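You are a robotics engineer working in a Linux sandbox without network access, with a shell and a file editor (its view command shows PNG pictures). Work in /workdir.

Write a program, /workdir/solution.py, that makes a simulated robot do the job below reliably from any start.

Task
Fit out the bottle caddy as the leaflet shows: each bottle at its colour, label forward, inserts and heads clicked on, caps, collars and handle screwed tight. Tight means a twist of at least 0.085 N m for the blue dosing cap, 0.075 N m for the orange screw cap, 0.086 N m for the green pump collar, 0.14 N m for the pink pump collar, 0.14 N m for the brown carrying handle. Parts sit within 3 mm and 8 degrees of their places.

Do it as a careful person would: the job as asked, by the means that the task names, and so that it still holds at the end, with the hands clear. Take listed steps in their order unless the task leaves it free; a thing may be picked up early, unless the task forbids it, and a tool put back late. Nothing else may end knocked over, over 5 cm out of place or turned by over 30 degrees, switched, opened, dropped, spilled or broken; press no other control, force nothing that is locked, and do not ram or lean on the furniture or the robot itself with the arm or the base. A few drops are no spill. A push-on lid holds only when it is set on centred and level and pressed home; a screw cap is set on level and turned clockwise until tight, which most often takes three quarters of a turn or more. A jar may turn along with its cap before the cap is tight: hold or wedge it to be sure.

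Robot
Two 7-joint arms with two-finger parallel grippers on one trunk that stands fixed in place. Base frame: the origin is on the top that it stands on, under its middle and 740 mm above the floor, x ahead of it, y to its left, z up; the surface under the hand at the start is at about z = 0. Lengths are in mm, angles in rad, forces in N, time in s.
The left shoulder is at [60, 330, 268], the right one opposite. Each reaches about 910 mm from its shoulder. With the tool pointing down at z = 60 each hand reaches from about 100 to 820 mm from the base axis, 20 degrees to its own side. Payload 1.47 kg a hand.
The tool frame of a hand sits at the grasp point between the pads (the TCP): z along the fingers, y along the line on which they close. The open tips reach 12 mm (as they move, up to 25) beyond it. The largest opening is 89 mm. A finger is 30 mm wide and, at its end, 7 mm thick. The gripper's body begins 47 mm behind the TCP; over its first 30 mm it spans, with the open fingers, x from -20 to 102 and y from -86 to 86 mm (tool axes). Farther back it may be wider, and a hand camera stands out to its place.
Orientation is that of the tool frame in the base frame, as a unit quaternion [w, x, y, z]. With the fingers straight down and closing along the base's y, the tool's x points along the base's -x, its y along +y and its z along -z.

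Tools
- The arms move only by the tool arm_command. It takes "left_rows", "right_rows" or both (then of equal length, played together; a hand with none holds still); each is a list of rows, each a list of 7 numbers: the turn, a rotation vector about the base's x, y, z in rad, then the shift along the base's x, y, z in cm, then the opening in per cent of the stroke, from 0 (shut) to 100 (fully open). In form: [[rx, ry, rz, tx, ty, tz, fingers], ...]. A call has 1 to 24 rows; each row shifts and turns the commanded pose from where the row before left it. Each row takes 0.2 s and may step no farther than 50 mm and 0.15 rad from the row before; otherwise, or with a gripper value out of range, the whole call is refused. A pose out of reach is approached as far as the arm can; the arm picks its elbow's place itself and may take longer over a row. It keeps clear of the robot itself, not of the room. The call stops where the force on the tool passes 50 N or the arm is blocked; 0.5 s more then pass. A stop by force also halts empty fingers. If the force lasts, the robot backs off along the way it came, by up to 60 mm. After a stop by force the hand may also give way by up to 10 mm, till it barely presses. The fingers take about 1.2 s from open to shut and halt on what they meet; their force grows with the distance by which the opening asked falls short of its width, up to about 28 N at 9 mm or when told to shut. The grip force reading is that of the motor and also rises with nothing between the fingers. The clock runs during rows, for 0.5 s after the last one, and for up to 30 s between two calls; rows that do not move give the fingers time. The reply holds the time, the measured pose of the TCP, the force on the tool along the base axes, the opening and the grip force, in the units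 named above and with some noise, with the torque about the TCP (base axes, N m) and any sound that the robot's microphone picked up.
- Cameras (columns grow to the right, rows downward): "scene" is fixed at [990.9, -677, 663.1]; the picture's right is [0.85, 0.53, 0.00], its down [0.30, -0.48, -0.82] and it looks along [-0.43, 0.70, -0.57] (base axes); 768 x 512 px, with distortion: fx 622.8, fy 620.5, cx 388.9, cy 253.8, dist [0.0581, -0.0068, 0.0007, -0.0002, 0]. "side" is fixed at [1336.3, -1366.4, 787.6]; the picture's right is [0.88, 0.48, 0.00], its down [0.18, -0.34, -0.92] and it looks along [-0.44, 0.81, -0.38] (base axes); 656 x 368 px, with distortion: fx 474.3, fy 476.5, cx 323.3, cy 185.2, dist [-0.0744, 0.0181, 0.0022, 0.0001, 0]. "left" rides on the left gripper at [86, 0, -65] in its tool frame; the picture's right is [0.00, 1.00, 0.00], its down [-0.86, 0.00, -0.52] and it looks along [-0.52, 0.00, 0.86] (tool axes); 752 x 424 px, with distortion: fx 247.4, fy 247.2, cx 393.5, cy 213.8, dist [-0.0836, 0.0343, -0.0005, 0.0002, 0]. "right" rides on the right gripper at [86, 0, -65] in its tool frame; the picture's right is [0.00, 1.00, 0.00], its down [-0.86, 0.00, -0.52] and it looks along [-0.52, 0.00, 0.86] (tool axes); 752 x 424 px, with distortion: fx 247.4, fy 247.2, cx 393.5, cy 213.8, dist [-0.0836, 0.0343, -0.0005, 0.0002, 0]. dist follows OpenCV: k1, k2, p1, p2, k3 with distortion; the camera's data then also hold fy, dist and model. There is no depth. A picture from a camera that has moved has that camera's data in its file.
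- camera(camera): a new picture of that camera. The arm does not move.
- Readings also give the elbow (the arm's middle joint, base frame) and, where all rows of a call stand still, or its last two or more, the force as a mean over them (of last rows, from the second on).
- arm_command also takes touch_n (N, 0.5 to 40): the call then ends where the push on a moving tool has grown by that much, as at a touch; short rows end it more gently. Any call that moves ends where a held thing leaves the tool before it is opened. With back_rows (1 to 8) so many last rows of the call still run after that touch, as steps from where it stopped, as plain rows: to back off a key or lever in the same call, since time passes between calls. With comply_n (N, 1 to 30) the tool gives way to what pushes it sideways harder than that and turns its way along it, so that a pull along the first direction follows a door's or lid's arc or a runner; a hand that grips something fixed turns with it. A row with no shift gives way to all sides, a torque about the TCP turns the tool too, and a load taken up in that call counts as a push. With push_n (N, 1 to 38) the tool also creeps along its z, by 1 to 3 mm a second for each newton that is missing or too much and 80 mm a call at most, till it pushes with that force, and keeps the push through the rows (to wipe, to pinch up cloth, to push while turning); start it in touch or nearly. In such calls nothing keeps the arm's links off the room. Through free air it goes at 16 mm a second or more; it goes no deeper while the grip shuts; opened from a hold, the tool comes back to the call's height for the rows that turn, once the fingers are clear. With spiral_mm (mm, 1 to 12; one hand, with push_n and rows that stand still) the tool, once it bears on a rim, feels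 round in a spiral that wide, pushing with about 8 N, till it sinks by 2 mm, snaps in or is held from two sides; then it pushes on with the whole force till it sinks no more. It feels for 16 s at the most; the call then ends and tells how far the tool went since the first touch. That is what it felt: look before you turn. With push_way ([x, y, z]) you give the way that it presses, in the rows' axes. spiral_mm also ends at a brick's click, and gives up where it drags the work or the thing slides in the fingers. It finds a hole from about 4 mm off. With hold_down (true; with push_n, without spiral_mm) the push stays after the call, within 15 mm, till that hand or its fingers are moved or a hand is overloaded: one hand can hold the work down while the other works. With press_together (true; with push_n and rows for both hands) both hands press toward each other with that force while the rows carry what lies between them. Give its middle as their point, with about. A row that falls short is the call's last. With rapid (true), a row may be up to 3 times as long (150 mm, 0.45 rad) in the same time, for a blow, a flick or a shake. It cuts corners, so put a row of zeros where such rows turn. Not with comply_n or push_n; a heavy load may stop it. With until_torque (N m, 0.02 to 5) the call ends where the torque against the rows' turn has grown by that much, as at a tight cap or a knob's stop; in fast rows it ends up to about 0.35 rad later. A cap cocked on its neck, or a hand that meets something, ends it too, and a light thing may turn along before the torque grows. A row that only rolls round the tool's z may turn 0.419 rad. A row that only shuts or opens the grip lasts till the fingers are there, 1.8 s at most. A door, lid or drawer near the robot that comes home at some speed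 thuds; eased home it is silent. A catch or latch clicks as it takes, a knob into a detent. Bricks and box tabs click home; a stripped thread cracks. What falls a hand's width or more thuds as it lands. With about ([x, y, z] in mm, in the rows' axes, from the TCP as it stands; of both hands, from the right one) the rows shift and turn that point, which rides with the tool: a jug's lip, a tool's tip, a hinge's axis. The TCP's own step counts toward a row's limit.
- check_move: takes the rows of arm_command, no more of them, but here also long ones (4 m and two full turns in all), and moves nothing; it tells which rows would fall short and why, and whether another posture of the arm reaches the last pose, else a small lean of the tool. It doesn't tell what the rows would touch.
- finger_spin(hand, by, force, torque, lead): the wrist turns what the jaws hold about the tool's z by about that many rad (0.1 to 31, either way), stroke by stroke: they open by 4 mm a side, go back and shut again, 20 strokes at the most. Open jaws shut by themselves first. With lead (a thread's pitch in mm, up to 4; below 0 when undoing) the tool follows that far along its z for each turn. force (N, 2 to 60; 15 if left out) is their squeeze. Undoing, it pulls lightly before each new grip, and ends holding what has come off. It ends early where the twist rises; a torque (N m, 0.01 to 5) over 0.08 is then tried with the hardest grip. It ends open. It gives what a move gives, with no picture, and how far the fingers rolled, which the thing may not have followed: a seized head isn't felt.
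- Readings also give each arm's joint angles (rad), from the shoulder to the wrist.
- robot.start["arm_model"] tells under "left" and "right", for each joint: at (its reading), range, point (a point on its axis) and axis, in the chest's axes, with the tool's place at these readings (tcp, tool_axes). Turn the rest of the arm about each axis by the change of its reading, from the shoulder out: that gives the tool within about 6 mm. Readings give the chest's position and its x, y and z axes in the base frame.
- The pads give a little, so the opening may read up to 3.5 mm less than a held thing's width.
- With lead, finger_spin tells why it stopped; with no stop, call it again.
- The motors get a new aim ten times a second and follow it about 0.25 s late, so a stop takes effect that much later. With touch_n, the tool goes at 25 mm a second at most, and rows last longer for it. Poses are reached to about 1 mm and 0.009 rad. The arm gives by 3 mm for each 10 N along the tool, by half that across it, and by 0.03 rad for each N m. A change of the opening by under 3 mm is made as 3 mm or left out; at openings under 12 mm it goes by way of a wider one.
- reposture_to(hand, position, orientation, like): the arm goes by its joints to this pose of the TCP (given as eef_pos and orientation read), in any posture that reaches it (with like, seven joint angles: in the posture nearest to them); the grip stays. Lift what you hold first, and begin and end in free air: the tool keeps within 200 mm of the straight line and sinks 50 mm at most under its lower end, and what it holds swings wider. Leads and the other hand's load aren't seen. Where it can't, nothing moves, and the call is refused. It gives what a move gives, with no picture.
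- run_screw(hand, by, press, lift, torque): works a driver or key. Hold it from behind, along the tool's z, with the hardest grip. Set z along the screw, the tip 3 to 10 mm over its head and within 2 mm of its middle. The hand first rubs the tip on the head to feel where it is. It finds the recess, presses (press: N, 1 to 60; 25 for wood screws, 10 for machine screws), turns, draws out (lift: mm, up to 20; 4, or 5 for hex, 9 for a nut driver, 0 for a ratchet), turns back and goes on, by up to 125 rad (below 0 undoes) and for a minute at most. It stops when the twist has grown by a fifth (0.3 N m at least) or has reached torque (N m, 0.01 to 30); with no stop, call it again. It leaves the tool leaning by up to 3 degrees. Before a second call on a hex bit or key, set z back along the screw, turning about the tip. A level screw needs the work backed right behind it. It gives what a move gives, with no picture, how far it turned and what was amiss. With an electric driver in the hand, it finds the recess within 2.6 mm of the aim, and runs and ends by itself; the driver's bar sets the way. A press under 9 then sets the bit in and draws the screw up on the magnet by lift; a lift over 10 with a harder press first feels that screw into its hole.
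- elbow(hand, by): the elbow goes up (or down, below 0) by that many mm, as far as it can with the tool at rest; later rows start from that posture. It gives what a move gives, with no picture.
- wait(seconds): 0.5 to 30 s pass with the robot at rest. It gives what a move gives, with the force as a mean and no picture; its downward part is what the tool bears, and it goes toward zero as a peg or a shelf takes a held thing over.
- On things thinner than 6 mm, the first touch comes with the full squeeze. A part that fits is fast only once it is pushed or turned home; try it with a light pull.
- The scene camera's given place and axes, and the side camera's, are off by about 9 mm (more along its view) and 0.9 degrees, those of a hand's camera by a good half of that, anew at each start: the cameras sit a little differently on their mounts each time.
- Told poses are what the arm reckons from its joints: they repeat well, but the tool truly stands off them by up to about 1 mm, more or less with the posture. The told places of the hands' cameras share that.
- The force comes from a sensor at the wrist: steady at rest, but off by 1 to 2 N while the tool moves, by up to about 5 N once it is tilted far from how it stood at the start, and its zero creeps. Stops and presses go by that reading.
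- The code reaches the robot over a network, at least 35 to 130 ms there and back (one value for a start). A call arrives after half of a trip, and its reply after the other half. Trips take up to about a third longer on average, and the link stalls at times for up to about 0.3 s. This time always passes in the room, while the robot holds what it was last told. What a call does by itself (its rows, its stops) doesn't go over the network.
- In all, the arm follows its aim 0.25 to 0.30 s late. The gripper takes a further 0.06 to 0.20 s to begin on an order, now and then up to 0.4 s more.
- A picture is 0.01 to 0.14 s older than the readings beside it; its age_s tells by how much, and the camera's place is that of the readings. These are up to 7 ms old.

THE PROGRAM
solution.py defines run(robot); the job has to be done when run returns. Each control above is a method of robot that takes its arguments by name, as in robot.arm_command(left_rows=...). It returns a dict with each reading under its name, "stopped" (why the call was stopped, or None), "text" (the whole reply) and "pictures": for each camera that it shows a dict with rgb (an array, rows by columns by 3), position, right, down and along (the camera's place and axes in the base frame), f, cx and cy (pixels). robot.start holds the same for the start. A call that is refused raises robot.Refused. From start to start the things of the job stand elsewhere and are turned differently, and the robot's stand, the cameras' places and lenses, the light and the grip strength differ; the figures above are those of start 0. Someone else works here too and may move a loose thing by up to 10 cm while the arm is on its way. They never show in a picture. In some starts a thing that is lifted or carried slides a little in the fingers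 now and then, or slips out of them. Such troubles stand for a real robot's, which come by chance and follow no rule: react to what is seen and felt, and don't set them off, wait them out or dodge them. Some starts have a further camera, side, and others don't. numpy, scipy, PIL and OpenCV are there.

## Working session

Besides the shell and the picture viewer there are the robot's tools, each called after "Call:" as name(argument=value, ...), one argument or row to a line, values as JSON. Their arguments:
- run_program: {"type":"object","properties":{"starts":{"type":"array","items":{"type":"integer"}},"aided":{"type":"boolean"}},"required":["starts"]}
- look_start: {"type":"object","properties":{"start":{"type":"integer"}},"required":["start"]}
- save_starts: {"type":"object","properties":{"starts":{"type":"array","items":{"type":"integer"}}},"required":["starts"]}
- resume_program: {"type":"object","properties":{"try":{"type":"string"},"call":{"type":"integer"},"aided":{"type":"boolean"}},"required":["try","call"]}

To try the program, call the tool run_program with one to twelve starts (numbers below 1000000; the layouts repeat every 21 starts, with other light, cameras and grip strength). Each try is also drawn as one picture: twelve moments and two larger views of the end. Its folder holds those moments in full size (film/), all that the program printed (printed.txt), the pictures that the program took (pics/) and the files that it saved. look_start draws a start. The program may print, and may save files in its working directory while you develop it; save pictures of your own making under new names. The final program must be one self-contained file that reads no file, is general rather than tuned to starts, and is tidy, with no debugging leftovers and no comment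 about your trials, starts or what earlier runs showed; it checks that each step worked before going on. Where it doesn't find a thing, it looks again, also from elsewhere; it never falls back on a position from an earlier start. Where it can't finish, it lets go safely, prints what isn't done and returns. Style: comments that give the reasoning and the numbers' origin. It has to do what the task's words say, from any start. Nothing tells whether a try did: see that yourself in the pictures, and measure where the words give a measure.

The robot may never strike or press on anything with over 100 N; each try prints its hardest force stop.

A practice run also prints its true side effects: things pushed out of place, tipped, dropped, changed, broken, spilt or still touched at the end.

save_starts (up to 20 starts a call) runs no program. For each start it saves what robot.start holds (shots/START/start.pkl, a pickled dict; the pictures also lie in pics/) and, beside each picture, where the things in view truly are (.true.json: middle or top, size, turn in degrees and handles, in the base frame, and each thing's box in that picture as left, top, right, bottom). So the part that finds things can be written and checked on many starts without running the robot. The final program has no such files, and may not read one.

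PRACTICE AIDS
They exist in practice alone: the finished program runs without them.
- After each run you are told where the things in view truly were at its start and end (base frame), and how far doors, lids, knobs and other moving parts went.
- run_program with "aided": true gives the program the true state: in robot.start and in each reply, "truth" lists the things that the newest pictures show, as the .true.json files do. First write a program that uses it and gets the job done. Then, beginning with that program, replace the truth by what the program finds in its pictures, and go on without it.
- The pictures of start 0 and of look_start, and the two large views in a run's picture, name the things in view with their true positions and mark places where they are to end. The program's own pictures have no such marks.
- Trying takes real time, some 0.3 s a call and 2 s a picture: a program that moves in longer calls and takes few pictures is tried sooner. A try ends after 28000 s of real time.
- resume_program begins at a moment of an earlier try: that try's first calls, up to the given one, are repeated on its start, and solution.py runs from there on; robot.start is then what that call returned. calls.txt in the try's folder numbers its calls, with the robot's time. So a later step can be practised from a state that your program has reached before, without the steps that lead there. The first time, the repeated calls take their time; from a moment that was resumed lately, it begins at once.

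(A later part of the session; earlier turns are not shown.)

```bash
cd /workdir; cat dev/src/50_skills.py
```

```text
# ---------------------------------------------------------------------------------------------
# Handling
# ---------------------------------------------------------------------------------------------

# Where a part is tried when it catches on its seat's rim: a lattice of 0.9 mm, the nearest first.
# The cameras judge the way along the tool's x less well, so the search spreads faster that way.
PECKS = sorted((0.9 * np.array([i + j / 2, j * 0.866, 0]) for i in range(-6, 7) for j in range(-6, 7)),
               key=lambda offset: math.hypot(offset[0], 1.4 * offset[1]))[:40]


def camera_side(tool):
    return unit(flat(tool.R[:, 0]))


def look_from(hand, terrain, poses):
    """Pictures from the poses, or from as near to them as the hand can get."""
    views = []
    for pose in poses:
        if pose := hand.vantage(pose, terrain):
            hand.travel(pose, terrain)
            views.append(hand.look())
    return views


def look_over_tool(hand, terrain, tool):
    """A picture from as close above a pose of the tool as is clear, on the way down to it."""
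    hand.travel(tool, terrain, tool)
    return hand.look()


def camera_above(tool):
    """The pose drawn back so that its camera looks straight down on the place; an error in height
    then does not move what it sees."""
    return tool.shifted(-70 * camera_side(tool))


def look_round(hand, terrain, centre, offset):
    """Pictures from four sides, starting with the side that the wrist is nearer to."""
    sides = heading(centre - hand.shoulder) + np.array([2.4, 0.8, -0.8, -2.4]) * math.copysign(1, hand.roll(hand.aim))
    return look_from(hand, terrain, [Pose(pointing_down(side), centre + offset * toward(side)) for side in sides])


def check_load(hand, world, view, gain=0.06):
    """Notes whether the load has slid in the fingers: that would be downward, or about the line
    between the pads. A single view is unsure of distances, so only a fit that gains so much counts."""
    load, part = view.load, hand.load
    load.shape = hand.load_seen
    before = agreement(load, [view], world.things())
    after = fit(load, [view], world.things(), [1.5, 0.5, 5, 0.03, 0.1, 0.1 if part.has_front else 0.002],
                axes=pointing_down(heading(view.tool.R[:, 0])), pivot=Z * np.clip(hand.hold.inverse()(Z * 15)[2], 0, part.shape.height))
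    if max(before, after) < FOUND:
        raise Trouble(f"the {part.name} is not seen in the fingers")
    if after > before + gain:
        hand.hold = view.tool.inverse() @ load.pose
    load.pose = view.tool @ hand.hold


def as_seen(thing, view, others):
    """The thing's shape with just the edges that the view shows, and just where it shows them."""
    edges, shape = Edges(view, thing, others, 1.5), copy.copy(thing.shape)
    shape.edges = np.column_stack([edges.local[:, :14], edges.offset])[(edges.clarity > 0.4) & (np.abs(edges.offset) < 1.5)]
    return shape


def pick(world, part, plan):
    """Looks at the part closely, grips it and notes how it sits in the fingers."""
    hand, grip, terrain = plan.hand, plan.grip, world.terrain()
    hand.asked = min(STROKE, plan.opening)
    tool = part.pose @ grip.tool
    upright = Pose(pointing_down(heading(tool.R[:, 0])), part.middle)
    wide = look_from(hand, terrain, [upright.at_height(CRUISE)])
    for other in world.loose():
        if world.seems_gone(other, wide):
            other.last_place, other.pose = other.middle, None
            raise Trouble(f"the {other.name} is not where it was")
    views = [*look_from(hand, terrain, [camera_above(upright)]), look_over_tool(hand, terrain, tool @ BACK_OFF)]
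    world.refit(part, views)
    hand.move(Pose((part.pose @ grip.tool).R, [*(part.pose @ grip.tool @ BACK_OFF).p[:2], hand.aim.p[2]]))
    hand.approach(part.pose @ grip.tool @ BACK_OFF)
    hand.approach(part.pose @ grip.tool)
    world.refit(part, [*views, hand.look()])
    if norm((part.pose @ grip.tool).p - hand.pose.p) > 1.5:
        hand.approach(part.pose @ grip.tool)
    hand.grip(0)
    if not -7 < hand.opening - grip.width < 3:
        raise Trouble(f"the fingers closed to {hand.opening:.0f} mm on the {part.name}")
    # The pads centre the part between them; what is off along them, and about them, stays.
    error = hand.pose.inverse() @ part.pose @ grip.tool
    hand.hold = Pose(turn(rotvec(error.R) * Y), error.p * [1, 0, 1]) @ grip.tool.inverse()
    hand.load, hand.load_seen, hand.span, part.pose = part, part.shape, grip.span, None
    check_load(hand, world, view := hand.look(), 0.2)
    hand.load_seen = as_seen(view.load, view, world.things())


def unload(hand):
    """From now on the part counts as standing where the hand has brought it."""
    part, hand.load = hand.load, None
    part.pose = hand.pose @ hand.hold
    part.last_place = part.middle


def let_go(hand):
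    """Takes the push off what is held, opens, and backs away along the tool's axis."""
    hand.play([hand.pose])
    hand.grip(max(hand.opening, hand.span) + 10)
    hand.move(hand.aim @ BACK_OFF, step=10)


def set_down(hand, world, end):
    """Lowers the load until it, or the fingers, touch the board, and lets go."""
    part, terrain, planned = hand.load, world.terrain(), end @ hand.hold
    hand.travel(end, terrain, end)
    check_load(hand, world, hand.look())
    end = planned @ hand.hold.inverse()
    end = end.shifted(-Z * min(0.0, terrain.floor_gap(end(hand.cloud()))))
    hand.move(end.at_height(max(end.p[2] + 10, hand.aim.p[2])))
    hand.approach(end.shifted(7 * Z))
    hand.feel(end.shifted(-3 * Z), 2, 0.7)
    unload(hand)
    let_go(hand)
    if part.pose.tilt < 0.75:
        part.pose = Pose(swing(part.pose.axis, Z) @ part.pose.R, [*part.pose.p[:2], BOARD_TOP])


def place(hand, world):
    """Brings the load onto its seat. Parts have under a millimetre of play and catch on flat rims,
    so it is lowered lightly, and where it catches it is lifted and tried a little to one side."""
    part, sizes, terrain = hand.load, hand.load.sizes, world.terrain()
    end = best_end(hand, world.terrain(*world.stack(part)), on_seat(part, world.seat(part), hand.hold),
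                   hand.span + 10, part.lift - 30)
    if end is None:
        raise Trouble(f"the {part.name} cannot be brought to its seat as it is held")
    spin = heading((world.seat(part).inverse() @ end @ hand.hold).R[:, 0])

    def tool(height):
        return world.seat(part).spun(spin).shifted(Z * (height - sizes.home)) @ hand.hold.inverse()

    def look_again(view):
        check_load(hand, world, view)
        world.refit_seat(part, [*views, view])

    def height():
        return (hand.pose @ hand.hold).p[2] - BOARD_TOP

    views = look_from(hand, terrain, [camera_above(end)] if angle_between(end.axis, -Z) < 0.3 else [])
    look_again(last := look_over_tool(hand, terrain, end))
    views.append(last)
    hand.move(tool(max(height(), sizes.rim + 8)))
    hand.approach(tool(sizes.rim + 8))
    for count, peck in enumerate(PECKS):
        if count % 8 == 0:
            hand.move(tool(sizes.rim + 6))
            look_again(hand.look())
        offset = pointing_down(heading(end.R[:, 0])) @ peck
        hand.line_up(tool(sizes.rim + 2.5).shifted(offset), hand.hold(Z * 66 if part.kind == "pump" else Z * 0))
        bottom = tool(sizes.home - 3).shifted(offset)
        hand.feel(bottom, 2, 0.7)
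        if height() < sizes.entered:
            if height() > sizes.home + 2 and part.kind in ("bottle", "pump"):
                hand.feel(bottom, 3, 0.7)       # it may only have rubbed on the way
            return
        hand.move(hand.aim.shifted(3 * Z))
    raise Trouble(f"the {part.name} does not enter its seat")


def press(hand):
    """Pushes down until the part snaps home. The arm's give would add half as much force sideways
    and tip the caddy, so the tool yields that way. Push fits take up to 35 N."""
    def push(force):
        hand.play([hand.aim] * 8, push_n=force, comply_n=2)
        return "snap" in hand.link.readings["text"]

    snapped = any(push(force) for force in (20, 30, 38, 38))
    snapped |= push(1)
    hand.aim = hand.pose
    return snapped


def screw(hand, world, part):
    """Turns the part clockwise, stroke by stroke, to a little over twice the twist asked for,
    which brings it against its stop. The fingers may slip sooner; 1.4 times will then do."""
    terrain = world.terrain(part, *world.stack(part))
    lead, most_turn = (1.25, 90) if part.kind == "handle" else (3.0, 30)     # threads' pitch, and twice their length
    goal, least = 2.2 * TIGHT[part.name], 1.4 * TIGHT[part.name]
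    axis, zero, turned, strained = part.pose.p, hand.twist, 0.0, 0.0
    while turned < most_turn:
        twist = hand.twist - zero
        if twist > goal or (twist > least and strained > 0.9):
            return
        # The twist builds up over the last half radian and the arm stops late, so that is done slowly.
        slow = twist > 0.05
        poses = hand.rolling(axis, -0.03 if slow else -ROW_RAD, lead, terrain)
        if poses:
            before = hand.pose
            hand.play(poses, until_torque=max(0.03, goal - twist) if slow else 0.06)
            angle = (heading(before.R[:, 0]) - heading(hand.pose.R[:, 0]) + 0.5) % (2 * PI) - 0.5
            turned, strained = turned + max(angle, 0.05), strained + angle * (twist > least)
            continue
        level = hand.pose.p[2]
        hand.play([hand.aim.at_height(level)])
        hand.grip(hand.opening + 9)
        hand.move(Pose(pointing_down(heading(hand.aim.R[:, 0])), [*axis[:2], level]))
        while poses := hand.rolling(axis, ROW_RAD, 0, terrain):
            hand.play(poses)
        zero, turned = hand.twist, turned + 0.5
        hand.grip(0)
        hand.play([hand.aim.shifted(-Z)])      # 2 N keep it on its thread
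    raise Trouble(f"the {part.name} does not come tight")


def square_bottle(hand, world, part):
    """Tightening wrings the bottle by up to 9 degrees in its pocket: turns it back by its cap."""
    bottle, back = world.stack(part)[0], 0.12
    for _ in range(3):
        hand.move(hand.aim.turned(Z * back, part.pose.p))
        bottle.pose = bottle.pose.spun(-world.misfit(bottle)[3])
        world.refit_bottle(bottle, [hand.look()])
        back = -world.misfit(bottle)[3]
        if abs(back) < 0.04:
            break


def look_over(hand, world, part):
    """Looks at a part on its seat from the tags' side, where labels and nozzles are, and returns
    how far it is from home."""
    terrain, seat = world.terrain(), world.seat(part)
    side = heading(seat.p - hand.shoulder)
    side += np.clip(wrap(heading(seat.R[:, 0]) - side), -2.4, 2.4)
    above = Pose(pointing_down(side), part.pose(Z * part.shape.height))
    views = look_from(hand, terrain, [above.shifted(60 * toward(side)), above, camera_above(above)])
    world.refit_seat(part, views)
    part.find_front(views, world.things(part))
    world.refit(part, views, standing=part.kind == "bottle")
    return world.misfit(part)


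def fasten(hand, world):
    """Brings the part that the hand holds on its seat home, lets go and checks it."""
    part = hand.load
    unload(hand)
    if part.has_front:
        hand.move(hand.aim.turned(-Z * world.misfit(part)[3], part.pose.p))
    elif part.kind == "insert" and not press(hand):
        raise Trouble(f"the {part.name} did not click")
    elif part.name in TIGHT:
        screw(hand, world, part)
        part.pose = part.pose.at_height(world.seat(part).p[2])
        if part.kind != "handle":
            square_bottle(hand, world, part)
    let_go(hand)
    part.pose = world.seat(part).shifted(Z * 2 * (part.kind == "head"))
    aside, above, lean, turned = look_over(hand, world, part)
    if part.kind == "head" and world.has_entered(part) and abs(turned) < 0.07:
        # The pads would slide on a head at 24 N, so the shut tips press on its top.
        top = Pose(hand.aim.R, part.pose(Z * (part.shape.height + tip_reach(0))))
        hand.grip(0)
        hand.travel(top, world.terrain())
        hand.approach(top.shifted(4 * Z))
        hand.feel(top.shifted(-5 * Z), 2, 0.7)
        snapped = press(hand)
        hand.move(hand.aim @ BACK_OFF, step=10)
        hand.grip(40)
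        if not snapped:
            raise Trouble(f"the {part.name} did not click")
        part.pose = world.seat(part)
        aside, above, lean, turned = look_over(hand, world, part)
    # The task allows 3 mm and 8 degrees.
    if aside > 2.5 or above > 2.5 or lean > 0.1 or abs(turned) > 0.07 + 0.04 * (part.kind == "bottle"):
        raise Trouble(f"the {part.name} is not home")
    world.fitted.append(part)
```

```bash
cd /workdir; cat dev/src/30_arm.py
```

```text
# ---------------------------------------------------------------------------------------------
# Arms
# ---------------------------------------------------------------------------------------------

STROKE = 88.7            # the opening that reads at 100 per cent
ROW_MM, ROW_RAD = 45.0, 0.14    # just under what a row may step
# Lowest and highest joint angles used. Joint 1: below 0.2 the shoulder's housing swings forward
# to where the leaflet stands. Joint 4: short of a stretched arm. Joint 6: short of the straight
# wrist, where it would flip. Joint 7 ends at 3.05, and there the arm would swing its elbow instead.
SAFE_JOINTS = np.array([[0.2, -1.3, -2.9, 0.4, -2.4, 0.0, -2.9],
                        [2.8, 1.2, 2.9, 3.1, 2.4, 2.8, 2.9]])
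# The table stands in a corner: the arm would meet the back wall with its elbow at x = -120, the
# left wall (y = 630) with it at y = 510, and the shelf on the right 60 mm farther out than that.
ELBOW_LOW, ELBOW_HIGH, WALL = np.array([-95, -530]), np.array([1000, 470]), 600.0
SPARE = 0.15             # what plans keep off those bounds, which leaves room for corrections
LEAST_ROOM = 4.0         # the least clearance between the gripper and other things
CRUISE = 205.0           # a height of the TCP at which the tips pass over the standing handle
# The camera's told place and axes (right, down, along) in the tool frame.
NOMINAL_MOUNT = Pose(np.column_stack([Y, unit([-0.856, 0, -0.517]), unit([-0.517, 0, 0.856])]),
                     [86.3, 0, -65.0])


def tip_reach(opening):
    """How far the tips stand beyond the TCP: they swing on 55 mm links, from 12 to 25 mm."""
    return math.sqrt(55.0 ** 2 - (opening / 2 - 8.9) ** 2) - 30.0


class Link:
    """Passes calls to the robot and keeps the newest readings."""

    def __init__(self, robot):
        self.robot = robot
        self.readings = dict(robot.start)

    def call(self, name, **arguments):
        try:
            reply = getattr(self.robot, name)(**arguments)
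        except self.robot.Refused as refusal:
            raise Trouble(f"{name} was refused: {refusal}") from refusal
        self.readings.update(reply)
        return reply


class Kinematics:
    """One arm's joints as told in arm_model, to judge reach and to place the wrist."""

    def __init__(self, start, name):
        model = start["arm_model"][name]
        chest = Pose(np.array(start["chest axes"]).T, start["chest position"])
        self.at = np.array(model["at"])
        self.points = chest(model["point"])
        self.axes = np.array(model["axis"]) @ chest.R.T
        self.axes /= np.linalg.norm(self.axes, axis=1, keepdims=True)
        self.tool = chest @ Pose(turn(rotvec(np.array(model["tool_axes"]).T)), model["tcp"])

    def forward(self, joints):
        """The tool's pose, and each joint's point and axis."""
        turns = turn(self.axes * (joints - self.at)[:, None])
        chain, points, axes = Pose(), [], []
        for point, axis, R in zip(self.points, self.axes, turns):
            points.append(chain.R @ point + chain.p)
            axes.append(chain.R @ axis)
            chain = chain @ Pose(R, point - R @ point)
        return chain @ self.tool, np.array(points), np.array(axes)

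    def margin(self, joints, elbow=None):
        """How far the arm is from its nearest bound; 100 mm of the elbow count as a radian."""
        elbow = (self.forward(joints)[1][3] if elbow is None else elbow)[:2]
        return np.r_[joints - SAFE_JOINTS[0], SAFE_JOINTS[1] - joints, (elbow - ELBOW_LOW) / 100, (ELBOW_HIGH - elbow) / 100].min()

    def solve(self, goal, joints, spare=0.0, free=np.ones(7)):
        """The joints that reach the goal with the least travel, which is how the arm itself
        chooses. None unless they stay within their safe ranges with that much to spare."""
        joints = np.array(joints, float)
        for _ in range(20):
            tool, points, axes = self.forward(joints)
            error = np.r_[(goal.p - tool.p) / 300, rotvec(goal.R @ tool.R.T)]
            if norm(error) < 4e-3:
                return joints if self.margin(joints, points[3]) > spare else None
            jacobian = np.vstack([np.cross(axes, tool.p - points).T / 300, axes.T]) * free
            step = jacobian.T @ np.linalg.solve(jacobian @ jacobian.T + 1e-4 * np.eye(6), error)
            joints += step * min(1.0, 0.4 / max(np.abs(step).max(), 1e-9))
        return None

    def trace(self, poses, joints, spare=0.0):
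        """The joints along a path, as far as it can be followed safely and without a joint whirling."""
        track, spare = [joints], min(spare, self.margin(joints) - 0.02)
        for pose in poses:
            joints = self.solve(pose, track[-1], spare)
            if joints is None or np.abs(joints - track[-1]).max() > 0.45:
                break
            track.append(joints)
        return track[1:]


class Hand:
    """One arm with its gripper and camera."""

    def __init__(self, link, name):
        self.link, self.name = link, name
        self.side = 1 if name == "left" else -1
        self.arm = Kinematics(link.robot.start, name)
        self.shoulder = self.arm.points[0]
        self.mount = NOMINAL_MOUNT     # until it is calibrated
        self.balance = np.ones(3)      # the camera's white balance
        self.offset = Pose()           # pose by the camera's data less pose as read
        self.asked = STROKE            # opening last asked for
        self.load, self.hold = None, None    # the part in the fingers, and its pose in the tool frame
        self.load_seen = None          # its shape as the camera saw it right after gripping
        self.span = 0.0                # what the fingers must open to, to pass the part
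        self.parked = False
        self.note_offset(link.robot.start["pictures"][name])
        self.aim = self.pose           # the commanded pose, which rows go on from

    # Readings

    def reading(self, what):
        return np.array(self.link.readings[f"{self.name}_{what}"], float)

    @property
    def read_pose(self):
        w, x, y, z = self.reading("orientation")
        return Pose(Rotation.from_quat([x, y, z, w]).as_matrix(), self.reading("eef_pos"))

    @property
    def pose(self):
        read = self.read_pose
        return Pose(self.offset.R @ read.R, read.p + self.offset.p)

    @property
    def opening(self):
        return float(self.reading("opening"))

    @property
    def force(self):
        return self.reading("force")

    @property
    def joints(self):
        return self.reading("joint angles")

    @property
    def twist(self):
        """The torque with which something resists a clockwise turn, seen from above."""
        return float(self.reading("torque")[2])

    def note_offset(self, picture):
        """Readings and camera data differ by a steady half millimetre; the camera's frame is used."""
        axes = np.column_stack([picture["right"], picture["down"], picture["along"]])
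        tool = Pose(turn(rotvec(axes)), picture["position"]) @ NOMINAL_MOUNT.inverse()
        read = self.read_pose
        self.offset = Pose(tool.R @ read.R.T, tool.p - read.p)
        return tool

    def look(self):
        self.rest(1)     # a picture may be 0.14 s old, and the arm comes to rest late
        picture = self.link.call("camera", camera=self.name)["pictures"][self.name]
        return View(picture, self, self.note_offset(picture))

    # Paths

    def roll(self, pose):
        """The camera's side, measured from straight away from the shoulder: about joint 7's angle."""
        upright = swing(pose.axis, -Z) @ pose.R
        return wrap(heading(upright[:, 0]) - heading(pose.p - self.shoulder))

    def line(self, start, goal, step=ROW_MM, start_roll=None):
        """Poses from start to goal, rolling the way that stays within the wrist's range."""
        first = self.roll(start)
        if start_roll is not None:
            first = start_roll + wrap(first - start_roll)
        last = self.roll(goal)
        if abs(wrap(last - first)) < 0.3:
            last = first + wrap(last - first)
        leans = [rotvec(swing(-Z, pose.axis)) for pose in (start, goal)]
        count = max(1, math.ceil(norm(goal.p - start.p) / step),
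                    math.ceil(angle_between(start.R[:, 0], goal.R[:, 0]) / ROW_RAD))
        while True:
            poses = []
            for share in np.arange(1, count + 1) / count:
                p = start.p + share * (goal.p - start.p)
                side = first + share * (last - first) + heading(p - self.shoulder)
                poses.append(Pose(turn(leans[0] + share * (leans[1] - leans[0])) @ pointing_down(side), p))
            worst = max(norm(rotvec(b.R @ a.R.T)) for a, b in zip([start] + poses, poses))
            if worst <= ROW_RAD + 1e-6:
                return poses
            count = max(count + 1, math.ceil(count * worst / ROW_RAD))

    def path(self, goals, step=ROW_MM):
        poses, roll = [self.aim], self.side * self.joints[6]
        for goal in goals:
            poses += self.line(poses[-1], goal, step, roll)
            roll = self.roll(goal)
        return poses[1:]

    def postures(self, pose, spare=SPARE):
        """Elbow-up joint angles for a pose, for a few turns of the shoulder, the least twisted first."""
        inward = -self.side * heading(pose.p - self.shoulder)
        for first in max(inward, 0.6) + np.array([0, 0.3, -0.2, 0.6, 0.9]):
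            seed = [first, 0.1, inward - first, 1.8, 0.0, 1.1, self.side * self.roll(pose)]
            joints = self.arm.solve(pose, seed, spare, free=np.arange(7) > 0)
            if joints is not None:
                yield joints

    def reaches(self, pose, terrain, rise=0.0):
        """Whether the arm can be at the pose, with the forearm (55 mm in radius) clear, and go up
        from there by that much. Failing takes long, so it is remembered for all poses close by."""
        key = (self.name, *np.rint(pose.p / 20), *np.rint(pose.R.ravel() * 10), round(rise / 40))
        upward = [pose.shifted(Z * z) for z in np.linspace(0, rise, 2 + int(rise / 40))[1:]]
        for joints in self.postures(pose) if key not in terrain.unreachable and norm(pose.p - self.shoulder) < 910 else ():
            points = self.arm.forward(joints)[1]
            forearm = np.linspace(points[3], points[5], 8)[:, None] + 55 * np.array([X, -X, Y, -Y, -Z])
            if terrain.rise(forearm.reshape(-1, 3), 10) < 0 and len(self.arm.trace(upward, joints, SPARE)) == len(upward):
                return True
        terrain.unreachable.add(key)
        return False

    def cleared(self, pose, terrain):
        """The pose drawn off the wall, and raised until hand and load are 20 mm clear of everything."""
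        pose = pose.shifted(Y * min(0.0, WALL - pose(self.cloud())[:, 1].max()))
        return pose.shifted(Z * max(0.0, terrain.rise(pose(self.cloud()), 20)))

    def vantage(self, pose, terrain):
        """The pose, raised clear of the things and, if need be, drawn toward the middle of the
        arm's range (450 mm from the shoulder); or None."""
        radial = flat(pose.p - self.shoulder)
        for shift in range(0, 200, 30):
            drawn = self.cleared(pose.shifted(unit(radial) * math.copysign(shift, 450 - norm(radial))), terrain)
            if self.reaches(drawn, terrain, 100):
                return drawn
        return None

    def effort(self, pose):
        """Ranks poses: it is easiest with the wrist (250 mm up the tool) 430 mm from the shoulder,
        rolled to the middle of its range, and not straightened by fingers that point outward."""
        reach = flat(pose(-250 * Z) - self.shoulder)
        return ((norm(reach) - 430) / 110) ** 2 + (self.roll(pose) / 1.8) ** 2 + 10 * max(0.0, unit(reach) @ pose.axis) ** 2

    def cloud(self):
        """Points all over the gripper and its load, in the tool frame."""
        points = gripper_points(round(max(self.asked, self.opening)))
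        return points if self.load is None else np.vstack([points, self.hold(self.load.shape.points)])

    def route(self, goal, terrain):
        """Poses from above the tool to above the goal: one arch, 20 mm clear of all that is known.
        A load is kept that low so that it cannot fall far; an empty hand passes over everything."""
        poses = [self.aim, *self.path([goal], 30)]
        radial = [flat(pose.p - self.shoulder) for pose in poses]      # it swings round the shoulder
        poses = [self.cleared(pose.shifted(unit(way) * radius - way), terrain) for pose, way, radius in
                 zip(poses, radial, np.linspace(norm(radial[0]), norm(radial[-1]), len(poses)))]
        heights = np.array([pose.p[2] for pose in poses])
        if self.load is None and norm(flat(goal.p - self.aim.p)) > 150:
            heights[2:-2] = np.maximum(heights[2:-2], CRUISE)
        heights[1:-1] = ndimage.maximum_filter1d(heights, 3)[1:-1]     # the arm cuts corners by a row
        heights = np.minimum(np.maximum.accumulate(heights), np.maximum.accumulate(heights[::-1])[::-1])
        return [pose.at_height(height) for pose, height in zip(poses, heights)]

    # Motion

    def play(self, poses, **options):
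        """Runs through the poses, one a row. Tells whether a touch or twist that was asked for in
        the options has ended the run; anything else that ends it is trouble."""
        self.parked = False
        for first in range(0, len(poses), 24):
            batch = poses[first:first + 24]
            rows = [[*rotvec(b.R @ a.R.T), *((b.p - a.p) / 10), min(100.0, self.asked / STROKE * 100)]
                    for a, b in zip([self.aim] + batch, batch)]
            reply = self.link.call("arm_command", **options,
                                   **{f"{self.name}_rows": [[float(v) for v in row] for row in rows]})
            problem = reply["stopped"] or ("out of reach" if "out of reach" in reply["text"] else None)
            self.aim = self.pose if problem else batch[-1]
            if self.load is not None and self.opening < 3:
                raise Trouble(f"the {self.load.name} has slipped out of the fingers")
            if problem and not (options and "asked" in problem):
                raise Trouble(f"the {self.name} arm stopped: {problem}")
            if problem:
                return True
        return False

    def move(self, *goals, step=ROW_MM):
        """A move through free air."""
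        self.play(self.path(goals, step))
        # The tool sticks within half a millimetre of its aim, either way, so averaging the
        # readings finds the aim again after a stop has left it uncertain.
        pose, goal = self.pose, self.aim
        short = norm(pose.p - goal.p) > 4 or norm(rotvec(pose.R @ goal.R.T)) > 0.04
        share = 1.0 if short else 0.25
        self.aim = goal.turned(share * rotvec(pose.R @ goal.R.T)).shifted(share * (pose.p - goal.p))
        if short:
            raise Trouble(f"the {self.name} arm fell short of its aim")

    def feel(self, goal, force, step):
        """Goes toward the goal until the push has grown by that force, and tells whether it has.
        The arm stops a row late, and each millimetre more presses with 2 N."""
        return self.play(self.path([goal], step), touch_n=force)

    def approach(self, goal):
        """A move among things, which ends if anything is met."""
        if self.feel(goal, 6, 15):
            raise Trouble(f"the {self.name} hand has met something on its way")

    def rest(self, rows=3):
        self.play([self.aim] * rows)

    def grip(self, opening):
        self.asked = float(np.clip(opening, 0.0, STROKE))
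        self.play([self.aim])

    def reposture(self, pose, joints):
        """Goes to the pose by the joints, in the posture nearest to these."""
        told = Pose(self.offset.R.T @ pose.R, pose.p - self.offset.p)
        x, y, z, w = Rotation.from_matrix(told.R).as_quat().tolist()
        reply = self.link.call("reposture_to", hand=self.name, position=told.p.tolist(),
                               orientation=[w, x, y, z], like=joints.tolist())
        self.aim = self.pose
        if reply["stopped"]:
            raise Trouble(f"the {self.name} arm stopped: {reply['stopped']}")

    def can_follow(self, *goals, twisted=True):
        """Whether rows can take the arm safely through the goals, if need be into a twisted posture."""
        poses = self.path(goals)
        track = self.arm.trace(poses, self.joints)
        return len(track) == len(poses) and (twisted or abs(track[-1][2]) < 1.5)

    def travel(self, goal, terrain, *onward):
        """Up, over and down to the goal, or to as near above it as is clear."""
        route = self.route(goal, terrain)
        if route[0].p[2] > self.aim.p[2] + 1:
            self.move(route[0], step=20)
        for attempt in range(5):
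            if self.can_follow(*route[1:], *onward, twisted=attempt > 0):
                return self.move(*route[1:])
            self.swing_to(route, onward, terrain, attempt)
            route = self.route(goal, terrain)
        raise Trouble(f"the {self.name} arm has no safe posture for a move")

    def swing_to(self, route, onward, terrain, skip):
        """Left to itself the elbow drifts, and on this route a joint would leave its safe range. So
        the arm goes by its joints, from as far along as need be and high enough to be clear, into a
        posture from which the rest works. It does not land exactly: skip passes over those tried."""
        for lift in (20, 60, 100, 150):
            raised = [pose.shifted(lift * Z) for pose in route]
            way_in = self.path(raised)
            way_out = [pose for a, b in itertools.pairwise([*onward[::-1], route[-1], raised[-1]]) for pose in self.line(a, b)]
            ahead = self.arm.trace(way_in, self.joints, -0.05)
            tracks = [self.arm.trace(way_out, joints) for joints in self.postures([route[-1], *onward][-1], 0.03)]
            tracks = sorted((track for track in tracks if len(track) == len(way_out)),
                            key=lambda track: -min(0.2, *map(self.arm.margin, track)))
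            for k in range(math.ceil(lift / ROW_MM) - 1, len(ahead), 3) if tracks else ():
                joints = tracks[skip % len(tracks)][-1]
                between = np.linspace(ahead[k], joints, 25)
                if all(self.arm.margin(state) > -0.05 and norm(self.cleared(tool, terrain).p - tool.p) < 5
                       for state in between for tool in self.arm.forward(state)[:1]):
                    self.move(*way_in[:k + 1])
                    return self.reposture(raised[-1], joints)

    def line_up(self, goal, point):
        """Comes down to the goal until a point of the tool is within 0.3 mm of its place there,
        sideways. The joints stick, so a correction only takes as part of a longer move."""
        for _ in range(4):
            self.play(self.path([goal.shifted(3 * Z)], 10) + [goal.shifted(z * Z) for z in (3, 2, 1, 0)])
            error = flat(self.pose(point) - goal(point))
            if norm(error) < 0.3:
                break
            self.aim = self.aim.shifted(0.7 * error)

    def rolling(self, about, step, lead, terrain):
        """Up to a call's rows that turn the tool about an upright line and follow a thread's lead,
        as far as the wrist and the things around allow."""
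        poses, joints = [], self.joints
        for angle in step * np.arange(1, 25):
            pose = self.aim.turned(Z * angle, about).shifted(Z * lead * angle / (2 * PI))
            joints = self.arm.solve(pose, joints)
            if (joints is None or self.side * joints[6] * np.sign(step) > SAFE_JOINTS[1, 6] - SPARE
                    or terrain.clearance(pose(self.cloud())) < LEAST_ROOM):
                break
            poses.append(pose)
        return poses
```

```bash
cd /workdir; cat dev/src/40_world.py dev/src/45_plan.py
```

```text
# ---------------------------------------------------------------------------------------------
# The table
# ---------------------------------------------------------------------------------------------

# Corners of the space that is searched: all that the hands reach, up to the handle's height.
SEARCHED = np.array([[190, -540, 2], [740, 540, 170]])


class Terrain:
    """How high the things stand over each spot of the table, to keep clear of them."""

    CELL, LOW, SIZE = 2.0, np.array([-100, -900]), np.array([550, 900])
    MARGINS = (0, 2, 4, 6, 10, 14, 20)

    def __init__(self, board, things):
        self.board, self.unreachable = board, set()
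        height = np.full(self.SIZE, -100, np.float32)
        for thing in things:
            for piece in thing.shape.solids:
                corners = self.cells(thing.pose(piece.corners))
                rows, columns = np.mgrid[tuple(slice(a, b + 1) for a, b in zip(corners.min(axis=0), corners.max(axis=0)))]
                foot = np.stack([rows, columns, 0 * rows], axis=-1) * self.CELL + [*self.LOW, 0]
                gap = 0.7 - thing.pose.inverse()(foot) @ piece.planes[:, :3].T - piece.planes[:, 3]
                slope = piece.planes[:, :3] @ thing.pose.R[2]
                level = gap / np.where(np.abs(slope) < 1e-6, 1e-6, slope)
                top, bottom = level[..., slope > -1e-6].min(axis=-1), level[..., slope <= -1e-6].max(axis=-1)
                height[rows, columns] = np.maximum(height[rows, columns], np.where(top > bottom, top - 0.7, -100))
        self.heights = np.array([cv2.dilate(height, cv2.getStructuringElement(cv2.MORPH_ELLIPSE, (margin + 1,) * 2))
                                 for margin in self.MARGINS])

    def cells(self, points):
        return np.clip(np.rint((points[..., :2] - self.LOW) / self.CELL).astype(int), 0, self.SIZE - 1)

    def floor(self, points):
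        return BOARD_TOP * self.board.covers(points, 2.0)

    def floor_gap(self, points):
        return (points[:, 2] - self.floor(points)).min()

    def clearance(self, points):
        """How near (up to 20 mm) the points come to any thing on their way straight up or down."""
        rows, columns = self.cells(points).T
        above = (points[:, 2] - self.heights[:, rows, columns]).min(axis=1)
        return min(20.0, WALL - points[:, 1].max(), np.hypot(self.MARGINS, np.maximum(above, 0)).min())

    def rise(self, points, margin):
        """How far the points must go up to be that far from everything, sideways and upward."""
        rows, columns = self.cells(points).T
        tops = np.maximum(self.heights[np.searchsorted(self.MARGINS, margin), rows, columns], BOARD_TOP)
        return (tops + margin - points[:, 2]).max()

    def free_spots(self, radius):
        """The roomiest places on the board, well inside its border, for a thing of that radius."""
        room = cv2.distanceTransform((self.heights[0] < 0).astype(np.uint8), cv2.DIST_L2, 5) * self.CELL
        spots = self.board.pose(list(itertools.product(range(-80, 81, 40), range(-320, 321, 40), [BOARD_TOP])))
        room, chosen = room[tuple(self.cells(spots).T)], []
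        for k in np.argsort(-room):
            if room[k] > max(radius + 15, 0.6 * room.max()) and all(norm(spots[k] - spot) > 70 for spot in chosen):
                chosen.append(spots[k])
        return chosen[:6]


class World:
    """What is known of the things on the table. A part has no pose while it is held or lost."""

    def __init__(self):
        self.board, self.caddy = Thing("board", BOARD), Thing("caddy", CADDY)
        self.stand, self.leaflet = Thing("stand", STAND), Thing("leaflet", LEAFLET)
        self.parts = make_parts()
        self.fitted = []        # the parts that are home, in the order of their fitting

    def things(self, *but):
        """What stands on the table and may hide a thing or be in the way."""
        return [thing for thing in (self.caddy, self.stand, *self.parts.values())
                if thing.pose is not None and thing not in but]

    def loose(self):
        return [part for part in self.parts.values() if part.pose is not None and part not in self.fitted]

    def terrain(self, *but):
        if self.leaflet.pose is None:      # nothing is known yet: anything may be anywhere
            return Terrain(None, [Thing("anything", Shape(block(GREY, *SEARCHED.T)), Pose())])
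        # The leaflet's sides are faint and found only to within 30 mm.
        leaflets = [Thing("leaflet", LEAFLET, self.leaflet.pose @ Pose(p=[8, y, 0])) for y in (-30, 30)]
        return Terrain(self.board, [*self.things(*but), *leaflets, Thing("peg", PEG, self.board.pose)])

    # Seats

    def stack(self, part):
        """What else has been fitted at the part's pocket, from the bottom up."""
        return [other for other in self.fitted if other.colour == part.colour
                and other is not part and "handle" not in (other.kind, part.kind)]

    def mate(self, part):
        """The thing that the part goes onto or into; a head goes on the pump, not on its collar."""
        depth = {"bottle": 0, "insert": 1, "pump": 1}.get(part.kind, 2)
        return [self.caddy, *self.stack(part)[:depth]][-1]

    def seat(self, part):
        """The part's pose when it is home."""
        seat = self.caddy.pose @ Pose(p=[0, 0 if part.kind == "handle" else POCKETS[part.colour], part.sizes.home])
        mate = self.mate(part)
        if mate is not self.caddy:
            seat.p[:2] = mate.pose(Z * mate.shape.height)[:2]
        return seat

    def misfit(self, part):
        """How far the part is from home: sideways, upward, leaning and, if that matters, turned."""
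        pose = self.seat(part).inverse() @ part.pose
        offset = pose(part.shape.middle) - part.shape.middle
        return norm(offset[:2]), offset[2], pose.tilt, heading(pose.R[:, 0]) * part.has_front

    def has_entered(self, part):
        """Whether the part is in or on its seat and only has to be turned or pushed home."""
        aside, above, lean, turned = self.misfit(part)
        return (aside < 3.5 and above < part.sizes.entered - part.sizes.home and lean < 0.17
                and (part.kind != "bottle" or abs(turned) < 0.4))

    # Looking again

    def refit_caddy(self, views):
        """Fits the caddy from where it is thought to be; what is on it goes along."""
        before = self.caddy.pose
        if fit(self.caddy, views, self.things(self.caddy), [4, 4, 0.01, 1e-4, 1e-4, 0.03], (6, 4, 3, 2, 1)) < FOUND:
            self.caddy.pose = before
            return False
        for part in self.fitted:
            part.pose = self.caddy.pose @ before.inverse() @ part.pose
        return True

    def refit_bottle(self, bottle, views):
        """Fits a bottle within its play in the pocket; what is on it goes along."""
        before = bottle.pose.p
        score = fit(bottle, views, self.things(bottle), [1.5, 1.5, 0.01, 1e-4, 1e-4, 0.08], (3, 2, 1.5, 1))
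        for part in self.stack(bottle):
            part.pose = part.pose.shifted(bottle.pose.p - before)
        return score

    def refit(self, part, views, standing=True):
        """Fits a part from where it is thought to be, or else marks it as lost."""
        part.last_place = part.middle
        if part.refit(views, self.things(part), standing) < FOUND:
            part.pose = None
            raise Trouble(f"the {part.name} is not where it was")

    def refit_seat(self, part, views):
        if not self.refit_caddy(views):
            raise Trouble("the caddy is not where it was")
        bottle, mate = next(iter(self.stack(part)), None), self.mate(part)
        if bottle and self.refit_bottle(bottle, views) < FOUND:
            raise Trouble(f"the {bottle.name} is not seen in its place")
        if mate not in (self.caddy, bottle):
            fit(mate, views, self.things(mate), [1, 1, 0.01, 1e-4, 1e-4, 1e-4], (2, 1.5, 1, 1))

    def seems_gone(self, part, views):
        """Whether views that should show the part clearly do not."""
        near = [view for view in best_views(views, part.middle, 4) if norm(view.pose.p - part.middle) < 380]
        return copy.copy(part).refit(near, self.things(part), reaches=(4, 3, 2)) < 0.2

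    # Searching

    def read_survey(self, views):
        """Calibrates the cameras and finds everything in pictures of the whole table."""
        for hand in {view.hand for view in views}:
            balance_white(hand, [view for view in views if view.hand is hand])
        calibrate(views, [], (2, 1, 1))
        evidence = Evidence(views, *SEARCHED)
        self.board.pose = evidence.rectangle(BOARD, GREY, 0, np.arange(-0.3, 0.3, 0.01))
        self.search_box(self.caddy, WARM, evidence, views)
        calibrate(views, [self.board, self.caddy], (6, 4, 3, 2, 1, 1))
        if min(agreement(thing, views, self.things(thing)) for thing in (self.board, self.caddy)) <= FOUND:
            raise Trouble("the caddy and its board were not found")
        self.search_box(self.stand, WHITE, evidence, views)
        self.best_of(self.leaflet, evidence.leaflets(self.board.pose.p[0] - 150), views, (8, 5, 3))
        self.search(self.parts.values(), evidence, views)

    def review(self, views, box, held):
        """Checks the things in the views, and searches the box for those that are lost."""
        evidence = Evidence(views, *box)
        before = self.caddy.pose
        if not self.refit_caddy(views):
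            if self.search_box(self.caddy, WARM, evidence, views) <= FOUND:
                self.caddy.pose = before
            for part in self.fitted:
                part.pose = self.caddy.pose @ before.inverse() @ part.pose
        for part in self.loose():
            if self.seems_gone(part, views):
                part.last_place, part.pose = part.middle, None
        self.search(self.lost(held), evidence, views)

    def lost(self, held):
        return [part for part in self.parts.values() if part.pose is None and part not in held]

    def best_of(self, thing, poses, views, reaches):
        """Fits a thing that stands flat from each of the poses, and keeps the best."""
        results = []
        for thing.pose in poses:
            results.append((fit(thing, views, self.things(thing), [8, 8, 0.01, 1e-4, 1e-4, 0.1], reaches), thing.pose))
        score, thing.pose = max(results, key=lambda result: result[0])
        return score

    def search_box(self, thing, colour, evidence, views):
        pose = evidence.rectangle(thing.shape, colour, BOARD_TOP, np.arange(0, PI, 0.025))
        return self.best_of(thing, [pose, pose.turned(Z * PI)], views, (6, 4, 3, 2, 1))

    def search(self, parts, evidence, views):
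        """Looks for the parts in what the known things leave of the evidence."""
        for thing in self.things(*parts):
            evidence.explain(thing)
        for part in parts:
            guesses = [] if part.pose is None else [part.pose]
            if part.kind == "pump":
                guesses.append(self.stand.pose @ Pose(p=STAND_SEATS[part.colour]))
            if part.last_place is not None and norm(flat(part.last_place - self.seat(part).p)) < 30:
                guesses += [self.seat(part).shifted(Z * up) for up in (0, part.sizes.rim - part.sizes.home)]
            part.score = part.search(evidence, views, self.board, self.things(part), guesses)
            if part.score <= FOUND + 0.01:
                part.pose = None
            else:
                part.last_place = part.middle
                evidence.explain(part)
# ---------------------------------------------------------------------------------------------
# Choosing grips
# ---------------------------------------------------------------------------------------------

BACK_OFF = Pose(p=-25 * Z)     # the tool comes to a grip, and leaves it, along its own axis
FLOOR_GAP = 1.5                # what the fingers leave over the board: the arm is true to about 1 mm
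Plan = collections.namedtuple("Plan", "hand grip opening end")


class Grip:
    """A way to hold a part. tips is the pose of the tool's axes at the finger tips, in the part's
    frame. Merit is counted in millimetres of clearance that it is worth."""

    def __init__(self, part, tips, merit, lean=None):
        points = tips.inverse()(part.shape.points)
        gripped = points[(np.abs(points[:, 0]) < 15) & (points[:, 2] < 0) & (points[:, 2] > -40), 1]
        self.width, middle = np.ptp(gripped), (gripped.max() + gripped.min()) / 2
        # In a grip from the side, the open fingers have to pass the whole part.
        self.span = self.width if lean is None else 2 * np.abs(points[:, 1] - middle).max()
        self.tool = tips @ Pose(p=[0, middle, -tip_reach(self.width)])
        self.merit, self.lean = merit, lean

    def floor_gap(self, part, terrain):
        tool = part.pose @ self.tool
        return min(terrain.floor_gap(tool(gripper_points(round(width)))) for width in (self.width, self.span + 14))


def top_grips(part, terrain):
    """Grips along the part's axis: across a bottle's faces, else at any turn. A head is held
    beside its nozzle, or at need squarely across it, but not askew on it."""
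    grips = []
    for spin, higher in itertools.product(range(0, 360, 90 if part.kind == "bottle" else 15), (0, 2.5, 5)):
        grip = Grip(part, Pose(pointing_down(math.radians(spin)), Z * (part.sizes.tips + higher)), -2 * higher)
        on_nozzle = part.kind == "head" and grip.width > 2 * part.shape.high[1] + 0.5
        grip.merit -= 5 * on_nozzle
        if (part.sizes.tips + higher < part.shape.height - 3 and not (on_nozzle and spin % 180 != 90)
                and grip.floor_gap(part, terrain) > FLOOR_GAP):
            grips.append(grip)
    return grips


def side_grips(part, terrain, low, high):
    """Grips that close level across the part, between two heights on it, with the tool pitched.
    If it is pitched toward the top of a lying part, pitching the other way stands the part up."""
    if 0.14 < part.pose.tilt < 2.7:
        sides, pitches = [heading(part.pose.axis)], [-30, -15, 0, 15, 27, 35, 42, 49, 55]
    else:
        sides = heading(part.pose.R[:, 0]) + np.arange(0, 2 * PI, PI / 2 if part.kind == "bottle" else PI / 4)
        pitches = [20, 35] if part.pose.tilt < 1 else [35, 49]
    waist = part.pose(Z * np.arange(low, high + 0.5)[:, None])
    heights = np.linspace(low, high, 2 * min(5, 1 + (high - low) // 5) + 1)[1::2]
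    grips = []
    for lean, pitch, camera_side in itertools.product(map(toward, sides), np.radians(pitches), (1, -1)):
        R = tool_axes(-math.cos(pitch) * Z - math.sin(pitch) * lean, camera_side * lean)
        for height, across, depth in itertools.product(heights, (-10, -5, 0, 5, 10), (4, 7, 10, 15)):
            tips = Pose(R, part.pose(Z * height) + R @ [across, 0, depth])
            if terrain.floor_gap(tips([[15, 0, 0], [-15, 0, 0]])) < FLOOR_GAP:
                continue
            # A grip is the firmer the longer the line of contact and the deeper it lies in the pads.
            x, _, z = tips.inverse()(waist).T
            inside = np.minimum(15 - np.abs(x), -z)
            merit = 2.5 * math.sqrt(min(smoothstep(inside, 1.5, 5).sum(), 16)) + 0.6 * min(inside.max(), 10)
            grip = Grip(part, part.pose.inverse() @ tips, merit, lean)
            gap = grip.floor_gap(part, terrain)
            grip.merit += min(gap, 4) - 5 * (part.kind == "head" and grip.width > 2 * part.shape.high[1] + 1.5)
            gripper = gripper_shape(round(min(STROKE, grip.span + 14)))
            if gap > FLOOR_GAP and gripper.distance(grip.tool.inverse()(part.shape.points[::3])).min() > 5:
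                grips.append(grip)
    return grips


def set_downs(part, grip, tilt):
    """Ways to let the part go on the board, tilted so far toward x: (merit, tool pose over the origin).
    The fingers or the camera may meet the board first. A squat part can then be let go a little
    above it and still leaning, by 16 degrees less than it could lean without falling over."""
    squat = part.shape.height < 35
    spare = math.atan2(np.abs(part.shape.pieces[0].corners[:, 1]).max(), part.shape.middle[2]) - math.radians(16)
    lean = unit(flat(part.pose.axis)) if grip.lean is None else grip.lean
    for extra in np.arange(0, spare, math.radians(6)) if squat and grip.lean is not None else [0.0]:
        R = turn(-Z * heading(lean)) @ part.pose.R
        pose = Pose(swing(R[:, 2], turn(Y * (tilt + extra)) @ Z) @ R)
        lowest = pose(part.shape.corners)[:, 2].min()
        gap = max(0.0, lowest + FLOOR_GAP - (pose @ grip.tool)(gripper_points(round(grip.width)))[:, 2].min())
        tool = (pose @ grip.tool).shifted(Z * (BOARD_TOP + gap - lowest) - flat(pose(part.shape.middle)))
        lean_of_tool = angle_between(tool.axis, -Z)
        if gap <= 6 * squat and lean_of_tool < math.radians(58):
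            yield -1.2 * gap - 10 * extra - 4 * lean_of_tool ** 2, tool


def free_places(terrain, radius):
    """The free spots of the board, each turned in twelve ways."""
    return [Pose(turn(Z * side), flat(spot)) for spot in terrain.free_spots(radius) for side in np.arange(12) * PI / 6]


def on_places(tool, places):
    return [place @ tool for place in places]


def suits_pitched_grip(hands, terrain, place):
    """Whether a part that lies at the place, with its top toward x, could be taken at 45 degrees."""
    tools = [place @ Pose(tool_axes(-Z - X, side * X), [30, 0, 35]) for side in (1, -1)]
    return any(room(terrain, tool, 50) > 10 and hand.reaches(tool, terrain, 130) for tool in tools for hand in hands)


def on_seat(part, seat, hold):
    """The tool's poses with the part home: one if its front matters, else at every turn."""
    return [seat.spun(spin) @ hold.inverse() for spin in np.arange(1 if part.has_front else 24) * PI / 12]


def room(terrain, tool, opening):
    """The gripper's clearance at a pose and on its way there."""
    cloud = gripper_points(round(min(STROKE, opening)))
    return min(terrain.clearance(pose(cloud)) for pose in (tool, tool @ BACK_OFF))


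def best_end(hand, terrain, tools, opening, rise):
    """The roomiest and easiest of the tool's poses that the hand reaches from that much higher, or None."""
    rooms = [room(terrain, tool, opening) for tool in tools]
    for k in np.argsort([hand.effort(tool) - min(gap, 14) for tool, gap in zip(tools, rooms)]):
        if rooms[k] >= LEAST_ROOM and hand.reaches(tools[k], terrain, rise):
            return tools[k]
    return None


def best_plan(hands, part, terrain, ways, end_terrain):
    """The best hand and grip to take the part with, or None. A way is its merit, a grip, and a
    function that lists the tool's poses at which that grip could end."""
    ranked = []
    for merit, grip, ends in sorted(ways, key=lambda way: -way[0])[:400]:
        tool = part.pose @ grip.tool
        # Less play between the open fingers and the part is worth it only to gain room outside.
        options = [(min(gap, 14) - cost, grip.span + play) for play, cost in ((14, 0), (8, 4))
                   for gap in [room(terrain, tool, grip.span + play)] if gap >= LEAST_ROOM]
        if options:
            worth, opening = max(options)
            ranked += [(merit + worth - hand.effort(tool), hand, grip, opening, ends) for hand in hands]
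    tries = 0
    for _, hand, grip, opening, ends in sorted(ranked, key=lambda option: -option[0]):
        tool = part.pose @ grip.tool
        if tries < 60 and hand.reaches(tool, terrain, 130):
            tries += 1
            end = best_end(hand, end_terrain, ends(), grip.span + 10, part.lift)
            if end is not None:
                return Plan(hand, grip, opening, end)
    return None


def plan_fitting(hands, world, part):
    """A plan that takes the part straight to its seat, or None."""
    end_terrain = world.terrain(part, *world.stack(part))
    terrain = end_terrain if world.has_entered(part) else world.terrain(part)
    if part.pose.tilt < 0.7:
        grips = top_grips(part, terrain)
    elif part.kind == "pump":
        # A pump cannot be stood up, so it goes into the neck in a pitched grip. The pads must end
        # so little below its flange that its body has entered before they meet the neck.
        grips = [grip for grip in side_grips(part, terrain, *part.sizes.waist) if angle_between(grip.tool.axis, -Z) < 1.0
                 and grip.tool(gripper_shape(round(grip.width)).corners)[:, 2].min() > 71]
    else:
        return None
    ways = [(grip.merit, grip, functools.partial(on_seat, part, world.seat(part), grip.tool.inverse())) for grip in grips]
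    return best_plan(hands, part, terrain, ways, end_terrain)


def plan_setting_down(hands, world, part, tilt):
    """A plan that leaves the part at that tilt on a free spot of the board, or None. A long part
    that stays lying may be taken almost anywhere along it."""
    terrain, height = world.terrain(part), round(part.shape.height)
    waist = (height // 2 if part.kind == "pump" else 10, height - 10) if tilt and height > 50 else part.sizes.waist
    if part.pose.tilt <= 0.14:
        waist = round(part.sizes.tips), min(height, round(part.sizes.tips) + 20)
    places = free_places(terrain, part.shape.radius if tilt else part.shape.high[0])
    places = [place for place in places if not tilt or suits_pitched_grip(hands, terrain, place)]

    def best(grips):
        return best_plan(hands, part, terrain, [(grip.merit + merit, grip, functools.partial(on_places, tool, places))
                                                for grip in grips for merit, tool in set_downs(part, grip, tilt)], terrain)

    return (best(top_grips(part, terrain)) if part.pose.tilt < 0.7 else None) or best(side_grips(part, terrain, *waist))
```

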